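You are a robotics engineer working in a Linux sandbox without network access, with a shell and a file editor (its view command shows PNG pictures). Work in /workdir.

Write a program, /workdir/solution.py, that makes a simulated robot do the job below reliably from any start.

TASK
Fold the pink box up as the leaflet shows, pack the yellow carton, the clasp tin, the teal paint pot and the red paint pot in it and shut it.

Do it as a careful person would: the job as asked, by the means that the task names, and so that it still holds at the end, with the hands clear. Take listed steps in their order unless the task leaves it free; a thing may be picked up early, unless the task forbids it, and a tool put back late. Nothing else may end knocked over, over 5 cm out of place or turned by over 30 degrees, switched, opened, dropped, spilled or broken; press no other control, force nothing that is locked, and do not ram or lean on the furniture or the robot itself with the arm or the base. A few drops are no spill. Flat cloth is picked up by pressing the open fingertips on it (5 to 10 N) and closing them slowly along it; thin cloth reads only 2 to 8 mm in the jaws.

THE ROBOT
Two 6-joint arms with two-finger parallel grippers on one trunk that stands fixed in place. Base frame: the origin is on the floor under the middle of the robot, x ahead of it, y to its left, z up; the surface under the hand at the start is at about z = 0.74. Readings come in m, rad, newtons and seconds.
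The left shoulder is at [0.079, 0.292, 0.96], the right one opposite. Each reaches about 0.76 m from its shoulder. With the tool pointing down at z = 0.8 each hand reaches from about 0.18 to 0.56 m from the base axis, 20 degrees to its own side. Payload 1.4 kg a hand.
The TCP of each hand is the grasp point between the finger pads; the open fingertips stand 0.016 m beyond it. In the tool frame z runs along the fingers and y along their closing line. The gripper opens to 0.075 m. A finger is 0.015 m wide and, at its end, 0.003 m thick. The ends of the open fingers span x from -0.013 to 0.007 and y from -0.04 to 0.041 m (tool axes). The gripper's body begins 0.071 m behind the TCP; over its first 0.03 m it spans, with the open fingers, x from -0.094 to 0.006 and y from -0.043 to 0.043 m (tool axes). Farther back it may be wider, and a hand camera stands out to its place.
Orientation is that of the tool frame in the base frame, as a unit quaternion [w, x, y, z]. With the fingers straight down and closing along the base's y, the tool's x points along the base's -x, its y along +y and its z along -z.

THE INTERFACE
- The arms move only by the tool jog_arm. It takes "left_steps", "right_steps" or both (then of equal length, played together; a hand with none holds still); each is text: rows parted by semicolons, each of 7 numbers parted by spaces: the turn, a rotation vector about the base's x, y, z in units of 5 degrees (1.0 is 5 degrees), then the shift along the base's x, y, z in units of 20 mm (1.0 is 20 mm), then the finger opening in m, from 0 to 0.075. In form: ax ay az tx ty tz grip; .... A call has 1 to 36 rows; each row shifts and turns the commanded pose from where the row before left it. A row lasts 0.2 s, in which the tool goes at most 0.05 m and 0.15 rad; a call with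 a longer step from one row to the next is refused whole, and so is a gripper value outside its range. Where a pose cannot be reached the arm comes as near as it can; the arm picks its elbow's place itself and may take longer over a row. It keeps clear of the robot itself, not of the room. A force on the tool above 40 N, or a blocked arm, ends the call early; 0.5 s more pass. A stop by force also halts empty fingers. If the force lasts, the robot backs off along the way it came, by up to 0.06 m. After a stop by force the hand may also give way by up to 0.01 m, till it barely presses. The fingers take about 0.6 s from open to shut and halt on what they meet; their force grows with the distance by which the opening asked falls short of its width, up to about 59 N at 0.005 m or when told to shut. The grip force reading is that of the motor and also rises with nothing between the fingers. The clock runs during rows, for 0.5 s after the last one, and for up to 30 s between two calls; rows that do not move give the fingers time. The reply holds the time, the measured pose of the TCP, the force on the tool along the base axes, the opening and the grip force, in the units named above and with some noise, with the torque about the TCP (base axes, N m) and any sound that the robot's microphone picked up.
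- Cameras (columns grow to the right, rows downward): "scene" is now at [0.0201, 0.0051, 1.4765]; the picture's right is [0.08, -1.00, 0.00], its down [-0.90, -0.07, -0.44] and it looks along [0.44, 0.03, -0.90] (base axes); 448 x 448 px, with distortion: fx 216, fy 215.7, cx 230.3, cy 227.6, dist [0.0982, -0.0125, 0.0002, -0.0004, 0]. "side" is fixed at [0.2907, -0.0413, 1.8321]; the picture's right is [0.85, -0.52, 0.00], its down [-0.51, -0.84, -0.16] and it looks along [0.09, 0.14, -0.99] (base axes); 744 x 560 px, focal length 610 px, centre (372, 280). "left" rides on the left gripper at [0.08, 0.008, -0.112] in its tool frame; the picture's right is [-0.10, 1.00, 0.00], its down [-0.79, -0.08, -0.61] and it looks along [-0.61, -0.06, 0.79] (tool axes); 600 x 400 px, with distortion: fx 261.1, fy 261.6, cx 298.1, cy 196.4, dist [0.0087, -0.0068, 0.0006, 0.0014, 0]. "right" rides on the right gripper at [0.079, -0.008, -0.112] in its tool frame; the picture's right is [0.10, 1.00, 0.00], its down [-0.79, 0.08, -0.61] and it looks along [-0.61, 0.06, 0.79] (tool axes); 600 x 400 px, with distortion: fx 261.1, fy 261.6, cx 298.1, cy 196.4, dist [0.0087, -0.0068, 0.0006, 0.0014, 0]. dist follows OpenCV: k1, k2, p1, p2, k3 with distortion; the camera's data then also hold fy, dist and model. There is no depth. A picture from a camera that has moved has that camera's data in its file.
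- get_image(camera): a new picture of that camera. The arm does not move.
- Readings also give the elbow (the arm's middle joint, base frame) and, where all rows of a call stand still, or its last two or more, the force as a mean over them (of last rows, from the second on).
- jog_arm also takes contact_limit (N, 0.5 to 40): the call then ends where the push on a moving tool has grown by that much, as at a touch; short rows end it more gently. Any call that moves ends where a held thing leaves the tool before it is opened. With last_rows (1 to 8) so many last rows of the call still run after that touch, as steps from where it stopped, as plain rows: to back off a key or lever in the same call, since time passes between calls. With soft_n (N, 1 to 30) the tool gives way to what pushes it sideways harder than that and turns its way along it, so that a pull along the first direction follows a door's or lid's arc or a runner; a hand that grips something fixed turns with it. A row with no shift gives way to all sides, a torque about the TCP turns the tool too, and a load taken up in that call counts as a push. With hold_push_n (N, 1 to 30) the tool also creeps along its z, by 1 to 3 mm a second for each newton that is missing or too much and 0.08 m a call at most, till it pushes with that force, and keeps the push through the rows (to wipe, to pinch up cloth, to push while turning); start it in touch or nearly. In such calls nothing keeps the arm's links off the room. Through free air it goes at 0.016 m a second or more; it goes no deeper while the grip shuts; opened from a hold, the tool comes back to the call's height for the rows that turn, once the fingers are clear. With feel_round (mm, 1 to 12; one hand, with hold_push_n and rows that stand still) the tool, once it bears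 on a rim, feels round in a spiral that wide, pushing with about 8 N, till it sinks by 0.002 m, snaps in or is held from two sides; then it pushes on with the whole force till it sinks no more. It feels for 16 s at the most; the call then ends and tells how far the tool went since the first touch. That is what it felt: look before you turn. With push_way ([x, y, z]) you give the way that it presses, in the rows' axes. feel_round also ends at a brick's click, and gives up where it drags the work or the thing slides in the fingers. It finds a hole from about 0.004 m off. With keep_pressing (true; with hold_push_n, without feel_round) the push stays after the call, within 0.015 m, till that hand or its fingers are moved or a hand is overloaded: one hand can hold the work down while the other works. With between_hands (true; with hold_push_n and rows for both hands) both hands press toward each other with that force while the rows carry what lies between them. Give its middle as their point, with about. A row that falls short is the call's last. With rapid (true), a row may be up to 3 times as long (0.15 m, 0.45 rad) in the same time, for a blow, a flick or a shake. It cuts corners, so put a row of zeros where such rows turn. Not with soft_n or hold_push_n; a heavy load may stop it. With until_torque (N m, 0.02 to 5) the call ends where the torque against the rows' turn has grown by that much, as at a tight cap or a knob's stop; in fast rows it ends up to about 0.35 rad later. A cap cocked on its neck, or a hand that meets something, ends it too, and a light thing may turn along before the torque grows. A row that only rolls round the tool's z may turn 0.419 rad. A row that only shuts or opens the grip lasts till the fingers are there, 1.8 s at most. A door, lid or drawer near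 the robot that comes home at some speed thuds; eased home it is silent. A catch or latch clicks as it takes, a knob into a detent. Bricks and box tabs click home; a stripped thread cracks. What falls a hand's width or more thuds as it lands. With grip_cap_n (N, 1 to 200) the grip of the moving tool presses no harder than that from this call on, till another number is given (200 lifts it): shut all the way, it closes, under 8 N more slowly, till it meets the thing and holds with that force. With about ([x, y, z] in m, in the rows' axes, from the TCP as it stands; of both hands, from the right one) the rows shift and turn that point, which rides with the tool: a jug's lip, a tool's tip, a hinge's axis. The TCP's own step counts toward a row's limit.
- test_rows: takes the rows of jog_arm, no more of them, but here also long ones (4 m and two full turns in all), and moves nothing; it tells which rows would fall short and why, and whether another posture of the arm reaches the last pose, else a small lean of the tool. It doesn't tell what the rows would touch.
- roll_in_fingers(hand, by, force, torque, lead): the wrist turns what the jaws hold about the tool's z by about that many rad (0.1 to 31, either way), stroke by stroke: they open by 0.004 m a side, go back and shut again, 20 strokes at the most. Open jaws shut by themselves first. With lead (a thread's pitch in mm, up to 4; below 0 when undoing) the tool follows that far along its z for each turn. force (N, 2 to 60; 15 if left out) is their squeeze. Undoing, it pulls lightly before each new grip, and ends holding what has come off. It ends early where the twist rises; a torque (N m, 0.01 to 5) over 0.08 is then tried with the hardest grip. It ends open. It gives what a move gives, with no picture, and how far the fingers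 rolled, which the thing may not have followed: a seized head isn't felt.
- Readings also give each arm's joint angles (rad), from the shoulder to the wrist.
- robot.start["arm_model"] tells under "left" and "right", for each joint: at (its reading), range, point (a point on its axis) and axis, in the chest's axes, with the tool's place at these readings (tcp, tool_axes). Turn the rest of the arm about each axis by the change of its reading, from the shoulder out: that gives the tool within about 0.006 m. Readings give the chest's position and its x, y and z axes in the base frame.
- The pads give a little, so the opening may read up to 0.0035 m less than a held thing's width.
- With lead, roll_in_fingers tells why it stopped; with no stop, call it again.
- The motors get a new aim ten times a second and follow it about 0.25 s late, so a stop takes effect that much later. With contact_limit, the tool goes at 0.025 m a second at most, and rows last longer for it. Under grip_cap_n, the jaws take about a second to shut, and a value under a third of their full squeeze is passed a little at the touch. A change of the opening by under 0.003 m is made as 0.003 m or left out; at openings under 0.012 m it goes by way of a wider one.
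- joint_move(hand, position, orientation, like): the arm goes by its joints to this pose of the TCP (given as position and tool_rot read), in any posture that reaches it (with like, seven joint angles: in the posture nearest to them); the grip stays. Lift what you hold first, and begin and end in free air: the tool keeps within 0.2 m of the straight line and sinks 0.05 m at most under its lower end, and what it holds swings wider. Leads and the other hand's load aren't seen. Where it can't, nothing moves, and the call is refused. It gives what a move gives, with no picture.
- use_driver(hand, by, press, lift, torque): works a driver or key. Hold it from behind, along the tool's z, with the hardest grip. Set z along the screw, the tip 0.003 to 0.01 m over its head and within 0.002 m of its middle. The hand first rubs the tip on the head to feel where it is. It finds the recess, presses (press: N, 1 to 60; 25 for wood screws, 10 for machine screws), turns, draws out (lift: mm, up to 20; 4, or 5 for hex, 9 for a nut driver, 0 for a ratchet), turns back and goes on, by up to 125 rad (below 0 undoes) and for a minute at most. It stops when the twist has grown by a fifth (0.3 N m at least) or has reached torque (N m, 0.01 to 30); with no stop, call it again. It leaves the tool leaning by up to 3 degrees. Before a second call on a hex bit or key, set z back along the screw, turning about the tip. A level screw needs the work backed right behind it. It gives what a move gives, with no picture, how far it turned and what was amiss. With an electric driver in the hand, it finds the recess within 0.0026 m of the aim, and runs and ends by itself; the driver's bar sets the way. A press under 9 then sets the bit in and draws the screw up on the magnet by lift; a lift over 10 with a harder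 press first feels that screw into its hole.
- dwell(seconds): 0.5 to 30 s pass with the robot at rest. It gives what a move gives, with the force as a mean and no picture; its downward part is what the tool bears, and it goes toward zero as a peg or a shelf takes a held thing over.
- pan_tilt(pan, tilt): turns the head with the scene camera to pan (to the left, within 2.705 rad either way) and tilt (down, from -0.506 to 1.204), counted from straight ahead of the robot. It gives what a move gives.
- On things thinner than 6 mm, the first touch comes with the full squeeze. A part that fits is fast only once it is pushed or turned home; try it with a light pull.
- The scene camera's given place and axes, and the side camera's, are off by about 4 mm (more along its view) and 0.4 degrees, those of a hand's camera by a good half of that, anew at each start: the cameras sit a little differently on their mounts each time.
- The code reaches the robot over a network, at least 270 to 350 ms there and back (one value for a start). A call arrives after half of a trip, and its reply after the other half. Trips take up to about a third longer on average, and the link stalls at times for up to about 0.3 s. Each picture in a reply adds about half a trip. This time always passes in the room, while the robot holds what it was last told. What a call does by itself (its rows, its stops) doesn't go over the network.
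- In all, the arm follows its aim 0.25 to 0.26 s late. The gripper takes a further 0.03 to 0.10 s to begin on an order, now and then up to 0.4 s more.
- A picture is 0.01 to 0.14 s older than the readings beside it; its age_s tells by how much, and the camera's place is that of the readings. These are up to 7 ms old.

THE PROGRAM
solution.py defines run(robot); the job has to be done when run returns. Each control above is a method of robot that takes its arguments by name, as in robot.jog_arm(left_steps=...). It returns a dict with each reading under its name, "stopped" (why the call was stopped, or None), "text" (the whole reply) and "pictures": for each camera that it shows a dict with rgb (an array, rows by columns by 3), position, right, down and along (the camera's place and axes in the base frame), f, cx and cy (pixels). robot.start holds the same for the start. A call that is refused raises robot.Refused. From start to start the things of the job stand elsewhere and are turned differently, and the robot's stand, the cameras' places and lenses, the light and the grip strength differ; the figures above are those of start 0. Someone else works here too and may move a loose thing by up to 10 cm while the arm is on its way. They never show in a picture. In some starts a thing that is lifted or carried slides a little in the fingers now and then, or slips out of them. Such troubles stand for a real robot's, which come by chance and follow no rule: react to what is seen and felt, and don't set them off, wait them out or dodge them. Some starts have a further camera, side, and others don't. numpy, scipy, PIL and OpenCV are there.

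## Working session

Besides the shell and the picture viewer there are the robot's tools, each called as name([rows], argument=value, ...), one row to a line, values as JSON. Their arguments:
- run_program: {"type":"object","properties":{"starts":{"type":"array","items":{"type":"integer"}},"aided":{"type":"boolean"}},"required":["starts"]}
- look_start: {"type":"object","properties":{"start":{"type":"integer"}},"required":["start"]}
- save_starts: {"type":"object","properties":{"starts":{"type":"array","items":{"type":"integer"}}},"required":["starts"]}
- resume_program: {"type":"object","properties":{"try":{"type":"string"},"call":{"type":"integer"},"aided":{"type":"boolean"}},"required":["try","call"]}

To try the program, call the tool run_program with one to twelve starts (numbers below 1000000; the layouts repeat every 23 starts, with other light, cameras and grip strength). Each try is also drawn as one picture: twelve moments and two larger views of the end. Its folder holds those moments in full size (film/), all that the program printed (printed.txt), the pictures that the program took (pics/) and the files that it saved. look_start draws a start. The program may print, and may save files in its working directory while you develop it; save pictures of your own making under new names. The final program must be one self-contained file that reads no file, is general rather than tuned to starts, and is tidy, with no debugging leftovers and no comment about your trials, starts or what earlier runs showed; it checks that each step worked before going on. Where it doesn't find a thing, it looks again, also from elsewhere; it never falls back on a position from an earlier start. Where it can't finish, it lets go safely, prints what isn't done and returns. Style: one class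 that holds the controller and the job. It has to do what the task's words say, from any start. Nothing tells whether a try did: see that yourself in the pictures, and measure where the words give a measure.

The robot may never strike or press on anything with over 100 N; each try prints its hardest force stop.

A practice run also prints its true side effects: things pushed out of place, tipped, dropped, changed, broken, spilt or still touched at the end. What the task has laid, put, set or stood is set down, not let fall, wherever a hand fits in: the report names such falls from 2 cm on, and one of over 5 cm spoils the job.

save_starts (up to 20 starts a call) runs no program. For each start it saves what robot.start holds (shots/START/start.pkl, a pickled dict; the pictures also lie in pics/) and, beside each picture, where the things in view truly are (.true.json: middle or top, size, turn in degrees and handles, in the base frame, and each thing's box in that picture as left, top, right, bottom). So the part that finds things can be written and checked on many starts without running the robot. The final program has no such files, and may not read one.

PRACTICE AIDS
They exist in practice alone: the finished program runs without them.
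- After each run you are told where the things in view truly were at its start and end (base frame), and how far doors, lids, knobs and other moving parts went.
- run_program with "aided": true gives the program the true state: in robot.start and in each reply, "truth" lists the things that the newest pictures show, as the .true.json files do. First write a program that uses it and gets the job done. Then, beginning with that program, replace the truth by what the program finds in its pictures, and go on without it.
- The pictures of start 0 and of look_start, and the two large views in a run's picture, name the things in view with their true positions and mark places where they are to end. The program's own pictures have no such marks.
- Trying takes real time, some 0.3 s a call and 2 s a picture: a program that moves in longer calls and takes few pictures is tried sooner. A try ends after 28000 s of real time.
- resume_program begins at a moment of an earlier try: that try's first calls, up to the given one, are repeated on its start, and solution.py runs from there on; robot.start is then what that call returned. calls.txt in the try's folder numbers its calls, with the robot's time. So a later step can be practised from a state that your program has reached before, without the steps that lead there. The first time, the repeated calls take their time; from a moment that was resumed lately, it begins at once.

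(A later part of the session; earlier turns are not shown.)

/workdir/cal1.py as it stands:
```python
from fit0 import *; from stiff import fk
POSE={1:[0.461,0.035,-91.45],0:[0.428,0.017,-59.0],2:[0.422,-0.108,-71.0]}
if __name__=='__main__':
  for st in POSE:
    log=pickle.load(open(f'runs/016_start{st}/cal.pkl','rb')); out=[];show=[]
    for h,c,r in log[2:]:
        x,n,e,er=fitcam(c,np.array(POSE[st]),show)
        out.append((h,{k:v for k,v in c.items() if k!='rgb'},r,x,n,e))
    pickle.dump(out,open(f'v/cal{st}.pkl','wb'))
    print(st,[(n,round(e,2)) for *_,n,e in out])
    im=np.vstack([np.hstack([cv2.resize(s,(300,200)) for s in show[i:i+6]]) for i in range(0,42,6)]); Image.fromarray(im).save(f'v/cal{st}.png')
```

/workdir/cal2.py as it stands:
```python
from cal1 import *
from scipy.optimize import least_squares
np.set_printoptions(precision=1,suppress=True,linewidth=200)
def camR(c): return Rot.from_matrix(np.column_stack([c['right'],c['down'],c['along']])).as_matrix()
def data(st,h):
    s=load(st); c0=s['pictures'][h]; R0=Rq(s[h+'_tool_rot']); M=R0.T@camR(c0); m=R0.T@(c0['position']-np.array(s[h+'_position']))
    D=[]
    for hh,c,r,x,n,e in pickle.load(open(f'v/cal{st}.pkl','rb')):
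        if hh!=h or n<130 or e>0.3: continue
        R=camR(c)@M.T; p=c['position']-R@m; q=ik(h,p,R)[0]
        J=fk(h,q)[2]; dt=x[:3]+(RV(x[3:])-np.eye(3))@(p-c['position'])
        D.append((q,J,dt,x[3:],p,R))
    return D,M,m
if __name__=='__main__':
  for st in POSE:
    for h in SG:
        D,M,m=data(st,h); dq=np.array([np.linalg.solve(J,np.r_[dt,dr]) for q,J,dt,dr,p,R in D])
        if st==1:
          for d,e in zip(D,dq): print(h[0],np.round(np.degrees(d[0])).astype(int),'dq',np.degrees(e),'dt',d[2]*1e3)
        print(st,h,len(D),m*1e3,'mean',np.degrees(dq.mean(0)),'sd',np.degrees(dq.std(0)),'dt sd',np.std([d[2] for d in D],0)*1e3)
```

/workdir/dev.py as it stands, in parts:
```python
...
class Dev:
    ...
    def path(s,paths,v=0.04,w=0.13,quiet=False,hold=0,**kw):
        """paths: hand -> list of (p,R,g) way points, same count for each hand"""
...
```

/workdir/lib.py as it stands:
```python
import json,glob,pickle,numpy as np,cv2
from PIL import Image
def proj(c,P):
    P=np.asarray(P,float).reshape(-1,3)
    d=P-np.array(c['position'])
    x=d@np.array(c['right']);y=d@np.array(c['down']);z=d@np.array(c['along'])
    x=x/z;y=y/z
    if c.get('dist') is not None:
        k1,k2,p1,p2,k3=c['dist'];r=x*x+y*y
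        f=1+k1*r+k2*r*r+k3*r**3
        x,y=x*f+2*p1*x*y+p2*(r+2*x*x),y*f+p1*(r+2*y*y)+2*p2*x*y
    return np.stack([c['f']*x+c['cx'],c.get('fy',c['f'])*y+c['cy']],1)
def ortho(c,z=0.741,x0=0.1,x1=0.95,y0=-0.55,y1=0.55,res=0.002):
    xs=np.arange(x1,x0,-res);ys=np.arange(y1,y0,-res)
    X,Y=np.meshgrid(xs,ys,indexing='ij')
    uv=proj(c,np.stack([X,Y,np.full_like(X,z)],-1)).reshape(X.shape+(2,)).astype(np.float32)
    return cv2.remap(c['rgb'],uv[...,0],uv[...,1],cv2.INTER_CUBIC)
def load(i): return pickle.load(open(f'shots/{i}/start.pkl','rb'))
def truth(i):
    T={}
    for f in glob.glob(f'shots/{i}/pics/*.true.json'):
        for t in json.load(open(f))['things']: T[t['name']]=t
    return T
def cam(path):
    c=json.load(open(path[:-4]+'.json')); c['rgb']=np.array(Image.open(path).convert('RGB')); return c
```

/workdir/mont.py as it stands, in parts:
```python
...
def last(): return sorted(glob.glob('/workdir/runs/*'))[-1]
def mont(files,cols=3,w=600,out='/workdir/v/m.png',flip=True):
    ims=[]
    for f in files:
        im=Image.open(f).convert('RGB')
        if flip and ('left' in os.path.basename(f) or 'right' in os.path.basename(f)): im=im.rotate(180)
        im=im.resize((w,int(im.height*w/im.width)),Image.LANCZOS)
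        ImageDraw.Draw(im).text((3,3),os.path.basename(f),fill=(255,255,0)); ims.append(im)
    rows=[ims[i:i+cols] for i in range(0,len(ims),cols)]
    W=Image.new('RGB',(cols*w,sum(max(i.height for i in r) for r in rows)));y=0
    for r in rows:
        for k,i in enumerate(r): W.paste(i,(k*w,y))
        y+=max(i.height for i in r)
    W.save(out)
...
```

```bash
cd /workdir && cat > cal3.py <<'EOF'
from cal2 import *
def skew(v): return np.array([[0,-v[2],v[1]],[v[2],0,-v[0]],[-v[1],v[0],0]])
def grav(h,q,J,p,R):
    """rough gravity torque at each joint"""
    s=SG[h]; az=-s*q[0]; er=np.array([np.cos(az),np.sin(az),0]); ez=np.array([0,0,1.])
    d=lambda a:er*np.sin(a)+ez*np.cos(a)
    p2=np.array([0.06,0.3*s,0.96])+0.02*er; p4=p2+0.264*d(q[1]); p5=p4+0.25224*d(q[1]+q[2]-0.24017); W=p-R@[0.044,0,0.1663]
    bodies=[(1,1.4,(p2+p4)/2),(2,1.0,(p4+p5)/2),(3,0.45,(p5+W)/2),(4,0.4,W),(5,0.8,W+R@[0.005,0,0.07])]
    t=np.zeros(6)
    for k,m,c in bodies:
        F=np.array([0,0,-9.81*m]); t[:k+1]+=(J.T@np.r_[F,np.cross(c-p,F)])[:k+1]
    return t
def cols(h,d,which):
    q,J,dt,dr,p,R=d; C=[]
    if 'j' in which: C.append(J)
    if 't' in which: C.append(np.vstack([R,0*R]))
    if 'r' in which: C.append(np.vstack([0*R,R]))
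    if 'b' in which: C.append(np.vstack([np.eye(3),0*R]))
    if 'B' in which: C.append(np.vstack([-skew(p-[0.45,0,0.74]),np.eye(3)]))
    if 'y' in which: C.append(np.vstack([-skew(p-[0.45,0,0.74]),np.eye(3)])[:,2:])
    if 'g' in which: C.append((J*grav(h,q,J,p,R))[:,1:5]*0.1)
    if 's' in which: C.append((J*np.tanh(grav(h,q,J,p,R)/0.1))[:,3:])
    if 'k' in which: C.append(J*(q-[0.5,0.6,1.5,0.7,1.4,0]))
    return np.hstack(C)
if __name__=='__main__':
  W=np.array([1,1,1,.2,.2,.2])
  for st in POSE:
    for h in SG:
        D,M,m=data(st,h)
        for which in('jtr','btr','jtrb','jtrbB','jtrg','jtrbg','jtrbBgs','jtrbBk','jtrbBgsk'):
            A=np.vstack([cols(h,d,which)*W[:,None] for d in D]); y=np.concatenate([np.r_[d[2],d[3]]*W for d in D])
            x=np.linalg.solve(A.T@A+1e-4*np.eye(A.shape[1]),A.T@y); r=((y-A@x).reshape(-1,6)/W)
            print(st,h[0],'%-9s'%which,'res mm',r[:,:3].std(0)*1e3,'deg',np.degrees(r[:,3:].std(0)*10), np.r_[np.degrees(x[:6]),x[6:9]*1e3,np.degrees(x[9:12]),x[12:15]*1e3] if which in('jtrb',) else '')
EOF
python3 cal3.py
```

```text
1 l jtr       res mm [1.1 1.  1.2] deg [2.7 1.8 1.5] 
1 l btr       res mm [1.1 1.2 1.2] deg [7.2 3.4 3.7] 
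1 l jtrb      res mm [0.8 0.7 0.9] deg [2.1 1.2 1.6] [-0.1  0.   0.7 -2.3  0.4  0.2  3.4 -1.8 -6.  -0.  -0.2 -0.2 -5.8  0.3  1.2]
1 l jtrbB     res mm [0.7 0.7 0.5] deg [1.2 1.4 1.5] 
1 l jtrg      res mm [1. 1. 1.] deg [2.8 1.3 1.4] 
1 l jtrbg     res mm [0.8 0.7 0.8] deg [2.1 1.1 1.6] 
1 l jtrbBgs   res mm [0.6 0.5 0.4] deg [0.9 0.8 1.2] 
1 l jtrbBk    res mm [0.7 0.6 0.5] deg [0.8 0.9 1.3] 
1 l jtrbBgsk  res mm [0.6 0.6 0.4] deg [0.8 0.7 1.2] 
1 r jtr       res mm [1.3 1.4 1.6] deg [3.1 2.  2.1] 
1 r btr       res mm [1.3 2.  2.9] deg [9.9 3.6 4.6] 
1 r jtrb      res mm [1.1 1.  1.4] deg [3.  1.8 2.2] [-0.6  0.4  0.3  1.1 -1.3 -1.1  0.9  1.9 -4.9 -0.  -0.2 -1.1  4.5  0.5 -0.6]
1 r jtrbB     res mm [0.8 0.7 0.8] deg [1.6 1.6 1.3] 
1 r jtrg      res mm [1.2 1.3 1.2] deg [2.8 1.3 2.1] 
1 r jtrbg     res mm [0.9 1.1 1.1] deg [2.5 1.3 2.1] 
1 r jtrbBgs   res mm [0.7 0.7 0.7] deg [0.8 1.  1. ] 
1 r jtrbBk    res mm [0.8 0.7 0.8] deg [1.1 1.1 1.2] 
1 r jtrbBgsk  res mm [0.6 0.7 0.7] deg [0.8 1.  1. ] 
0 l jtr       res mm [4.  5.4 2.9] deg [6.4 6.4 2.2] 
0 l btr       res mm [2.3 3.  3. ] deg [21.2 12.5 12.7] 
0 l jtrb      res mm [1.8 1.6 2. ] deg [2.3 3.1 1.5] [ -0.6  -0.3   0.6  -5.7   0.8   0.3  -2.7   1.5   0.5   0.4  -0.3  -0.3 -24.6  -4.    0.5]
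0 l jtrbB     res mm [1.8 1.5 1.9] deg [1.8 3.  1.5] 
0 l jtrg      res mm [3.  5.4 2.1] deg [6.8 7.2 1.7] 
0 l jtrbg     res mm [1.5 1.4 1.5] deg [1.9 2.6 1.5] 
0 l jtrbBgs   res mm [1.4 1.3 1.4] deg [1.4 2.  1.2] 
0 l jtrbBk    res mm [1.7 1.6 1.8] deg [1.9 2.9 1.6] 
0 l jtrbBgsk  res mm [1.3 1.2 1.3] deg [1.8 1.9 1.3] 
0 r jtr       res mm [1.1 1.3 1.2] deg [1.9 2.3 1.5] 
0 r btr       res mm [0.9 1.4 2.1] deg [7.6 3.2 3.4] 
0 r jtrb      res mm [0.7 0.6 0.7] deg [2.  2.  1.5] [-0.   0.1  0.2  1.2 -0.7 -2.2 -1.3  0.  -2.7 -0.3 -0.3 -2.2  6.1 -1.6 -1.9]
0 r jtrbB     res mm [0.7 0.6 0.5] deg [1.6 1.9 1.4] 
0 r jtrg      res mm [0.8 1.3 0.8] deg [2.1 1.7 1.5] 
0 r jtrbg     res mm [0.7 0.7 0.6] deg [1.6 1.3 1.5] 
0 r jtrbBgs   res mm [0.7 0.6 0.5] deg [1.1 0.8 1.3] 
0 r jtrbBk    res mm [0.7 0.7 0.5] deg [1.3 1.6 1.4] 
0 r jtrbBgsk  res mm [0.7 0.5 0.6] deg [1.1 0.8 1.3] 
2 l jtr       res mm [3.1 2.4 2.2] deg [3.7 4.5 2.2] 
2 l btr       res mm [1.1 1.8 1.7] deg [17.   9.6  5.7] 
2 l jtrb      res mm [1.  1.2 0.9] deg [1.3 1.9 1.9] [  0.    0.1   0.3  -3.7   2.    0.6  -3.4  -1.   -2.   -0.1  -0.1  -0.6 -17.1  -2.9   1. ]
2 l jtrbB     res mm [0.9 1.  0.7] deg [1.1 1.8 2.1] 
2 l jtrg      res mm [2.5 2.3 1.7] deg [4.1 4.8 1.8] 
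2 l jtrbg     res mm [0.9 0.9 0.8] deg [1.2 2.2 1.9] 
2 l jtrbBgs   res mm [0.7 0.6 0.5] deg [1.3 2.  1.5] 
2 l jtrbBk    res mm [0.8 0.7 0.6] deg [1.2 1.7 1.7] 
2 l jtrbBgsk  res mm [0.6 0.6 0.5] deg [1.3 1.6 1.6] 
2 r jtr       res mm [1.6 1.6 2.1] deg [3.5 2.3 1.6] 
2 r btr       res mm [1.3 1.9 3.3] deg [13.7  6.4  6.9] 
2 r jtrb      res mm [0.7 1.  0.9] deg [2.2 1.4 1.3] [  0.6   0.3  -0.2  -2.9   1.6  -0.9  -0.2   1.1   0.5  -0.2  -0.   -0.9 -10.6   0.4   1.5]
2 r jtrbB     res mm [0.6 0.8 0.5] deg [1.3 1.4 1.3] 
2 r jtrg      res mm [1.4 1.6 0.9] deg [3.5 2.5 1.4] 
2 r jtrbg     res mm [0.7 0.9 0.7] deg [1.9 1.1 1.2] 
2 r jtrbBgs   res mm [0.5 0.7 0.4] deg [0.7 0.8 1.2] 
2 r jtrbBk    res mm [0.5 0.7 0.4] deg [0.8 1.  1.2] 
2 r jtrbBgsk  res mm [0.4 0.6 0.4] deg [0.8 0.8 1.1] 
```

```bash
cd /workdir && python3 - <<'EOF'
from lib import *
np.set_printoptions(precision=2,suppress=True,linewidth=220)
names=set()
for i in range(23):
    T=truth(i); names|=set(T); s=load(i)
    g=lambda n:' '.join('%5.2f'%v for v in T[n]['centre'][:2]) if n in T else '     -     '
    print('%2d'%i,'box',g('pink box'),'%4d'%T['pink box']['yaw'],'| cart',g('yellow carton'),'| tin',g('clasp tin'),'| teal',g('teal paint pot'),'| red',g('red paint pot'),'| green',g('green clay dish'),T.get('green clay dish',{}).get('yaw'),'| shirt',g('folded t-shirt'))
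print([n for n in names if not n.startswith('pink box')])
EOF
cat > /tmp/o.py <<'EOF'
import sys; sys.path.insert(0,'/workdir')
from lib import *
ims=[]
for i in range(23):
    c=load(i)['pictures']['side']; im=ortho(c,x0=0.05,x1=0.95,y0=-0.6,y1=0.6,res=0.004).copy()
    for x in (0.2,0.4,0.6,0.8): cv2.line(im,(0,int((0.95-x)/0.004)),(6,int((0.95-x)/0.004)),(255,255,0),1); cv2.circle(im,(150,int((0.95-x)/0.004)),1,(0,0,255),-1)
    cv2.putText(im,str(i),(5,15),0,0.5,(255,255,0),1); ims.append(im)
ims.append(ims[0]*0)
Image.fromarray(np.vstack([np.hstack(ims[i:i+6]) for i in range(0,24,6)])).save('/workdir/v/m.png')
EOF
python3 /tmp/o.py
```

```text
 0 box  0.43  0.02  -59 | cart  0.32 -0.24 | tin  0.49 -0.20 | teal  0.39  0.21 | red  0.27  0.27 | green      -      None | shirt      -     
 1 box  0.46  0.04  -91 | cart  0.37 -0.16 | tin  0.68 -0.18 | teal  0.41  0.26 | red  0.56  0.20 | green  0.34  0.48 -90.0 | shirt  0.44 -0.51
 2 box  0.42 -0.11  -71 | cart  0.36 -0.30 | tin  0.53 -0.37 | teal  0.35  0.06 | red  0.52  0.10 | green      -      None | shirt      -     
 3 box  0.36  0.11  -77 | cart  0.33 -0.18 | tin  0.42 -0.08 | teal  0.54  0.34 | red  0.38  0.37 | green      -      None | shirt      -     
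 4 box  0.55  0.13   77 | cart  0.39 -0.31 | tin  0.32 -0.14 | teal  0.29  0.30 | red  0.44 -0.09 | green  0.29  0.43 -90.0 | shirt      -     
 5 box  0.46  0.08 -109 | cart  0.50 -0.15 | tin  0.61 -0.16 | teal  0.47  0.33 | red  0.48  0.27 | green  0.34  0.48 -90.0 | shirt  0.44 -0.51
 6 box  0.42 -0.02 -106 | cart  0.28 -0.30 | tin  0.52 -0.28 | teal  0.55  0.12 | red  0.29  0.16 | green  0.29  0.33 -90.0 | shirt      -     
 7 box  0.45  0.06  -90 | cart  0.57 -0.14 | tin  0.39 -0.15 | teal  0.39  0.24 | red  0.55  0.22 | green      -      None | shirt      -     
 8 box  0.37 -0.07 -124 | cart  0.32 -0.33 | tin  0.40 -0.28 | teal  0.26  0.17 | red  0.44  0.22 | green      -      None | shirt      -     
 9 box  0.44 -0.02  -63 | cart  0.35 -0.28 | tin  0.56 -0.25 | teal  0.48  0.30 | red  0.34  0.13 | green      -      None | shirt  0.44 -0.61
10 box  0.36  0.11  -62 | cart  0.52 -0.11 | tin  0.35 -0.15 | teal  0.21  0.25 | red  0.31  0.34 | green      -      None | shirt      -     
11 box  0.40 -0.04  -85 | cart  0.39 -0.26 | tin  0.63 -0.24 | teal  0.26  0.20 | red  0.45  0.17 | green      -      None | shirt      -     
12 box  0.49 -0.09  -29 | cart  0.29 -0.23 | tin  0.26 -0.10 | teal  0.38  0.34 | red  0.41  0.20 | green      -      None | shirt      -     
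13 box  0.47  0.04 -124 | cart  0.50 -0.25 | tin  0.34 -0.25 | teal  0.50  0.29 | red  0.56  0.24 | green  0.34  0.43 -90.0 | shirt      -     
14 box  0.34 -0.00  -89 | cart  0.48 -0.23 | tin  0.26 -0.21 | teal  0.41  0.18 | red  0.37  0.24 | green      -      None | shirt      -     
15 box  0.36  0.11  -94 | cart  0.36 -0.11 | tin  0.48 -0.10 | teal  0.34  0.35 | red  0.41  0.41 | green      -      None | shirt  0.39 -0.46
16 box  0.51  0.01   89 | cart  0.27 -0.18 | tin  0.38 -0.20 | teal  0.50  0.25 | red  0.34  0.21 | green      -      None | shirt      -     
17 box  0.43 -0.09  -88 | cart  0.36 -0.27 | tin  0.63 -0.30 | teal  0.51  0.14 | red  0.48  0.20 | green  0.34  0.33 -90.0 | shirt      -     
18 box  0.41 -0.02  -88 | cart  0.41 -0.21 | tin  0.69 -0.20 | teal  0.57  0.16 | red  0.39  0.24 | green      -      None | shirt  0.44 -0.56
19 box  0.35  0.02  -67 | cart  0.33 -0.34 | tin  0.26 -0.20 | teal  0.30  0.24 | red  0.42  0.27 | green      -      None | shirt      -     
20 box  0.44 -0.09 -101 | cart  0.44 -0.27 | tin  0.56 -0.32 | teal  0.57  0.11 | red  0.61  0.05 | green  0.34  0.38 -90.0 | shirt  0.44 -0.61
21 box  0.36 -0.10  -54 | cart  0.64 -0.25 | tin  0.32 -0.31 | teal  0.26  0.16 | red  0.51  0.19 | green      -      None | shirt      -     
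22 box  0.39 -0.06  -96 | cart  0.34 -0.34 | tin  0.59 -0.33 | teal  0.31  0.23 | red  0.44  0.18 | green      -      None | shirt      -     
['clasp tin', 'price tag', 'pink clay dish', 'folded t-shirt', 'green cat key ring', 'card holder', 'stepped side panel', 'green clay dish', 'yellow carton', 'blue bear key ring', 'teal paint pot', 'red paint pot']
```

View /workdir/v/m.png

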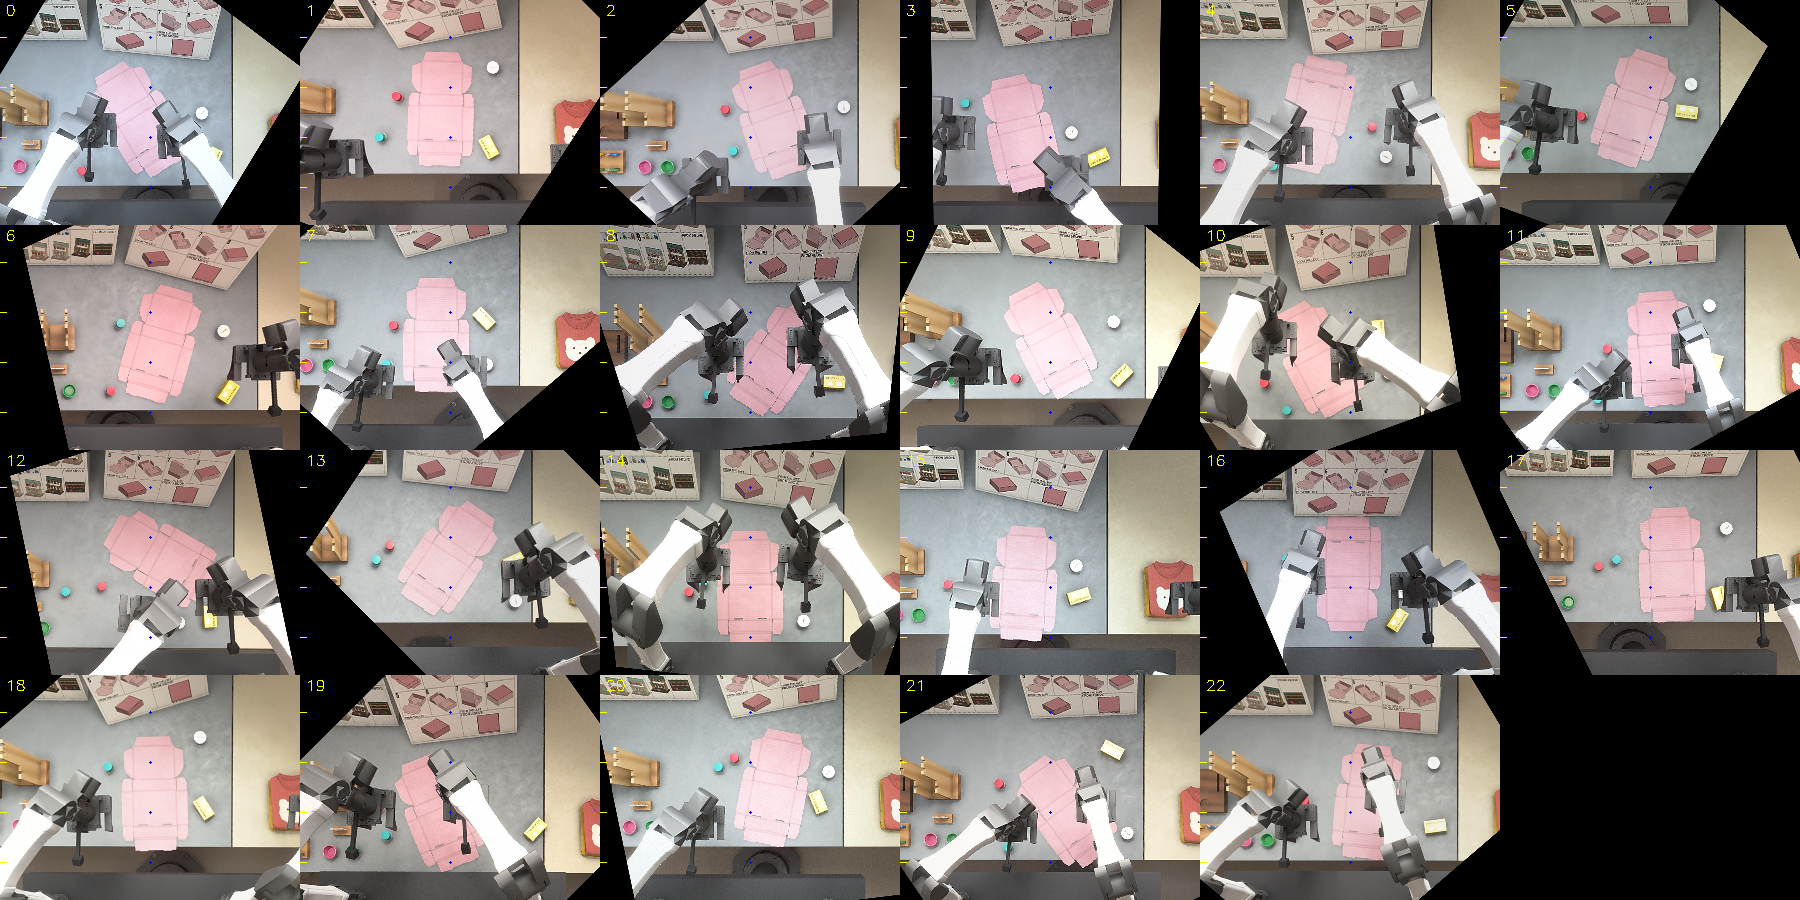

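```bash
cd /workdir && cat > cal4.py <<'EOF'
from cal2 import *
np.set_printoptions(precision=2)
def model(h,x,q,M,m):
    p,R,J=fk(h,q+x[:6]); return p+x[6:9]+R@(m+x[9:12]), R@RV(x[12:15])@M, p+x[6:9],R
SIG=np.r_[.015,.015,.015,.07,.04,.04,.025,.01,.01,[.002]*3,[.005]*3]
def calib(h,D,M,m):
    def res(x):
        r=[]
        for q,J,dt,dr,p,R in D:
            cp,cR,_,_=model(h,x,q,M,m); Rt=RV(dr)@R
            tp=cp-cR@M.T@m
            r+=[(tp-(p+dt))/0.001,rv(cR@(Rt@M).T)/0.003]
        return np.r_[np.concatenate(r),x/SIG]
    s=least_squares(res,np.zeros(15),loss='soft_l1',f_scale=2); return s.x,s.fun[:-15].reshape(-1,6)
ims=[]
for st in POSE:
    log=pickle.load(open(f'runs/016_start{st}/cal.pkl','rb'))
    for h in SG:
        D,M,m=data(st,h); x,r=calib(h,D,M,m)
        print(st,h[0],'dq',np.degrees(x[:6]),'b',x[6:9]*1e3,'t',x[9:12]*1e3,'r',np.degrees(x[12:]),'res',np.median(abs(r),0)*1.48)
        C=[c for hh,c,_ in log if hh==h]; im=np.percentile([c['rgb'] for c in C],85,axis=0).astype(np.uint8)
        z=cv2.resize(im[140:200,260:330],None,fx=5,fy=5,interpolation=cv2.INTER_CUBIC)
        for xx,col in((x*0,(255,0,0)),(x,(0,255,0))):
            Rm=RV(xx[12:15])@M; c=dict(C[0],position=m+xx[9:12],right=Rm[:,0],down=Rm[:,1],along=Rm[:,2])
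            for u in proj(c,[[0.006,0.002,0.016],[0.006,-0.002,0.016]]): cv2.circle(z,tuple(int(v) for v in (u-[260,140]+0.5)*5),2,col,-1)
        ims.append(z)
Image.fromarray(np.vstack([np.hstack(ims[0::2]),np.hstack(ims[1::2])])).save('v/m.png')
EOF
python3 cal4.py
```

```text
1 l dq [-0.17  0.07  0.67 -2.34  0.51  0.43] b [-6.46  0.11  1.54] t [ 3.49 -1.42 -5.43] r [ 0.06 -0.14  0.06] res [0.88 0.99 0.91 1.07 0.78 1.05]
1 r dq [-0.64  0.4   0.37  0.95 -1.17 -2.07] b [3.98 0.48 0.  ] t [ 1.12  2.32 -3.86] r [-0.08 -0.2  -0.12] res [1.   1.15 1.4  2.39 0.91 1.14]
0 l dq [-0.69  0.27  0.2  -5.95  0.86  0.45] b [-26.42  -4.01   2.06] t [-1.7   2.45  1.48] r [ 0.4  -0.25 -0.1 ] res [1.35 1.47 1.34 1.26 1.18 0.98]
0 r dq [-0.11  0.11  0.18  1.18 -0.69 -4.33] b [ 5.35 -0.93 -1.73] t [-0.85  0.84 -2.12] r [-0.29 -0.23 -0.08] res [0.79 0.97 0.38 1.57 0.66 1.03]
2 l dq [ 0.    0.11  0.21 -3.71  2.05  1.03] b [-17.33  -3.29   0.83] t [-3.08 -0.69 -1.6 ] r [-0.06 -0.06  0.01] res [1.34 1.3  1.21 0.44 0.62 1.07]
2 r dq [ 0.56  0.29 -0.22 -2.87  1.63 -1.8 ] b [-11.1    0.65   0.86] t [-0.29  1.09  0.51] r [-0.24  0.05 -0.07] res [1.03 0.99 0.9  1.35 0.6  0.91]
```

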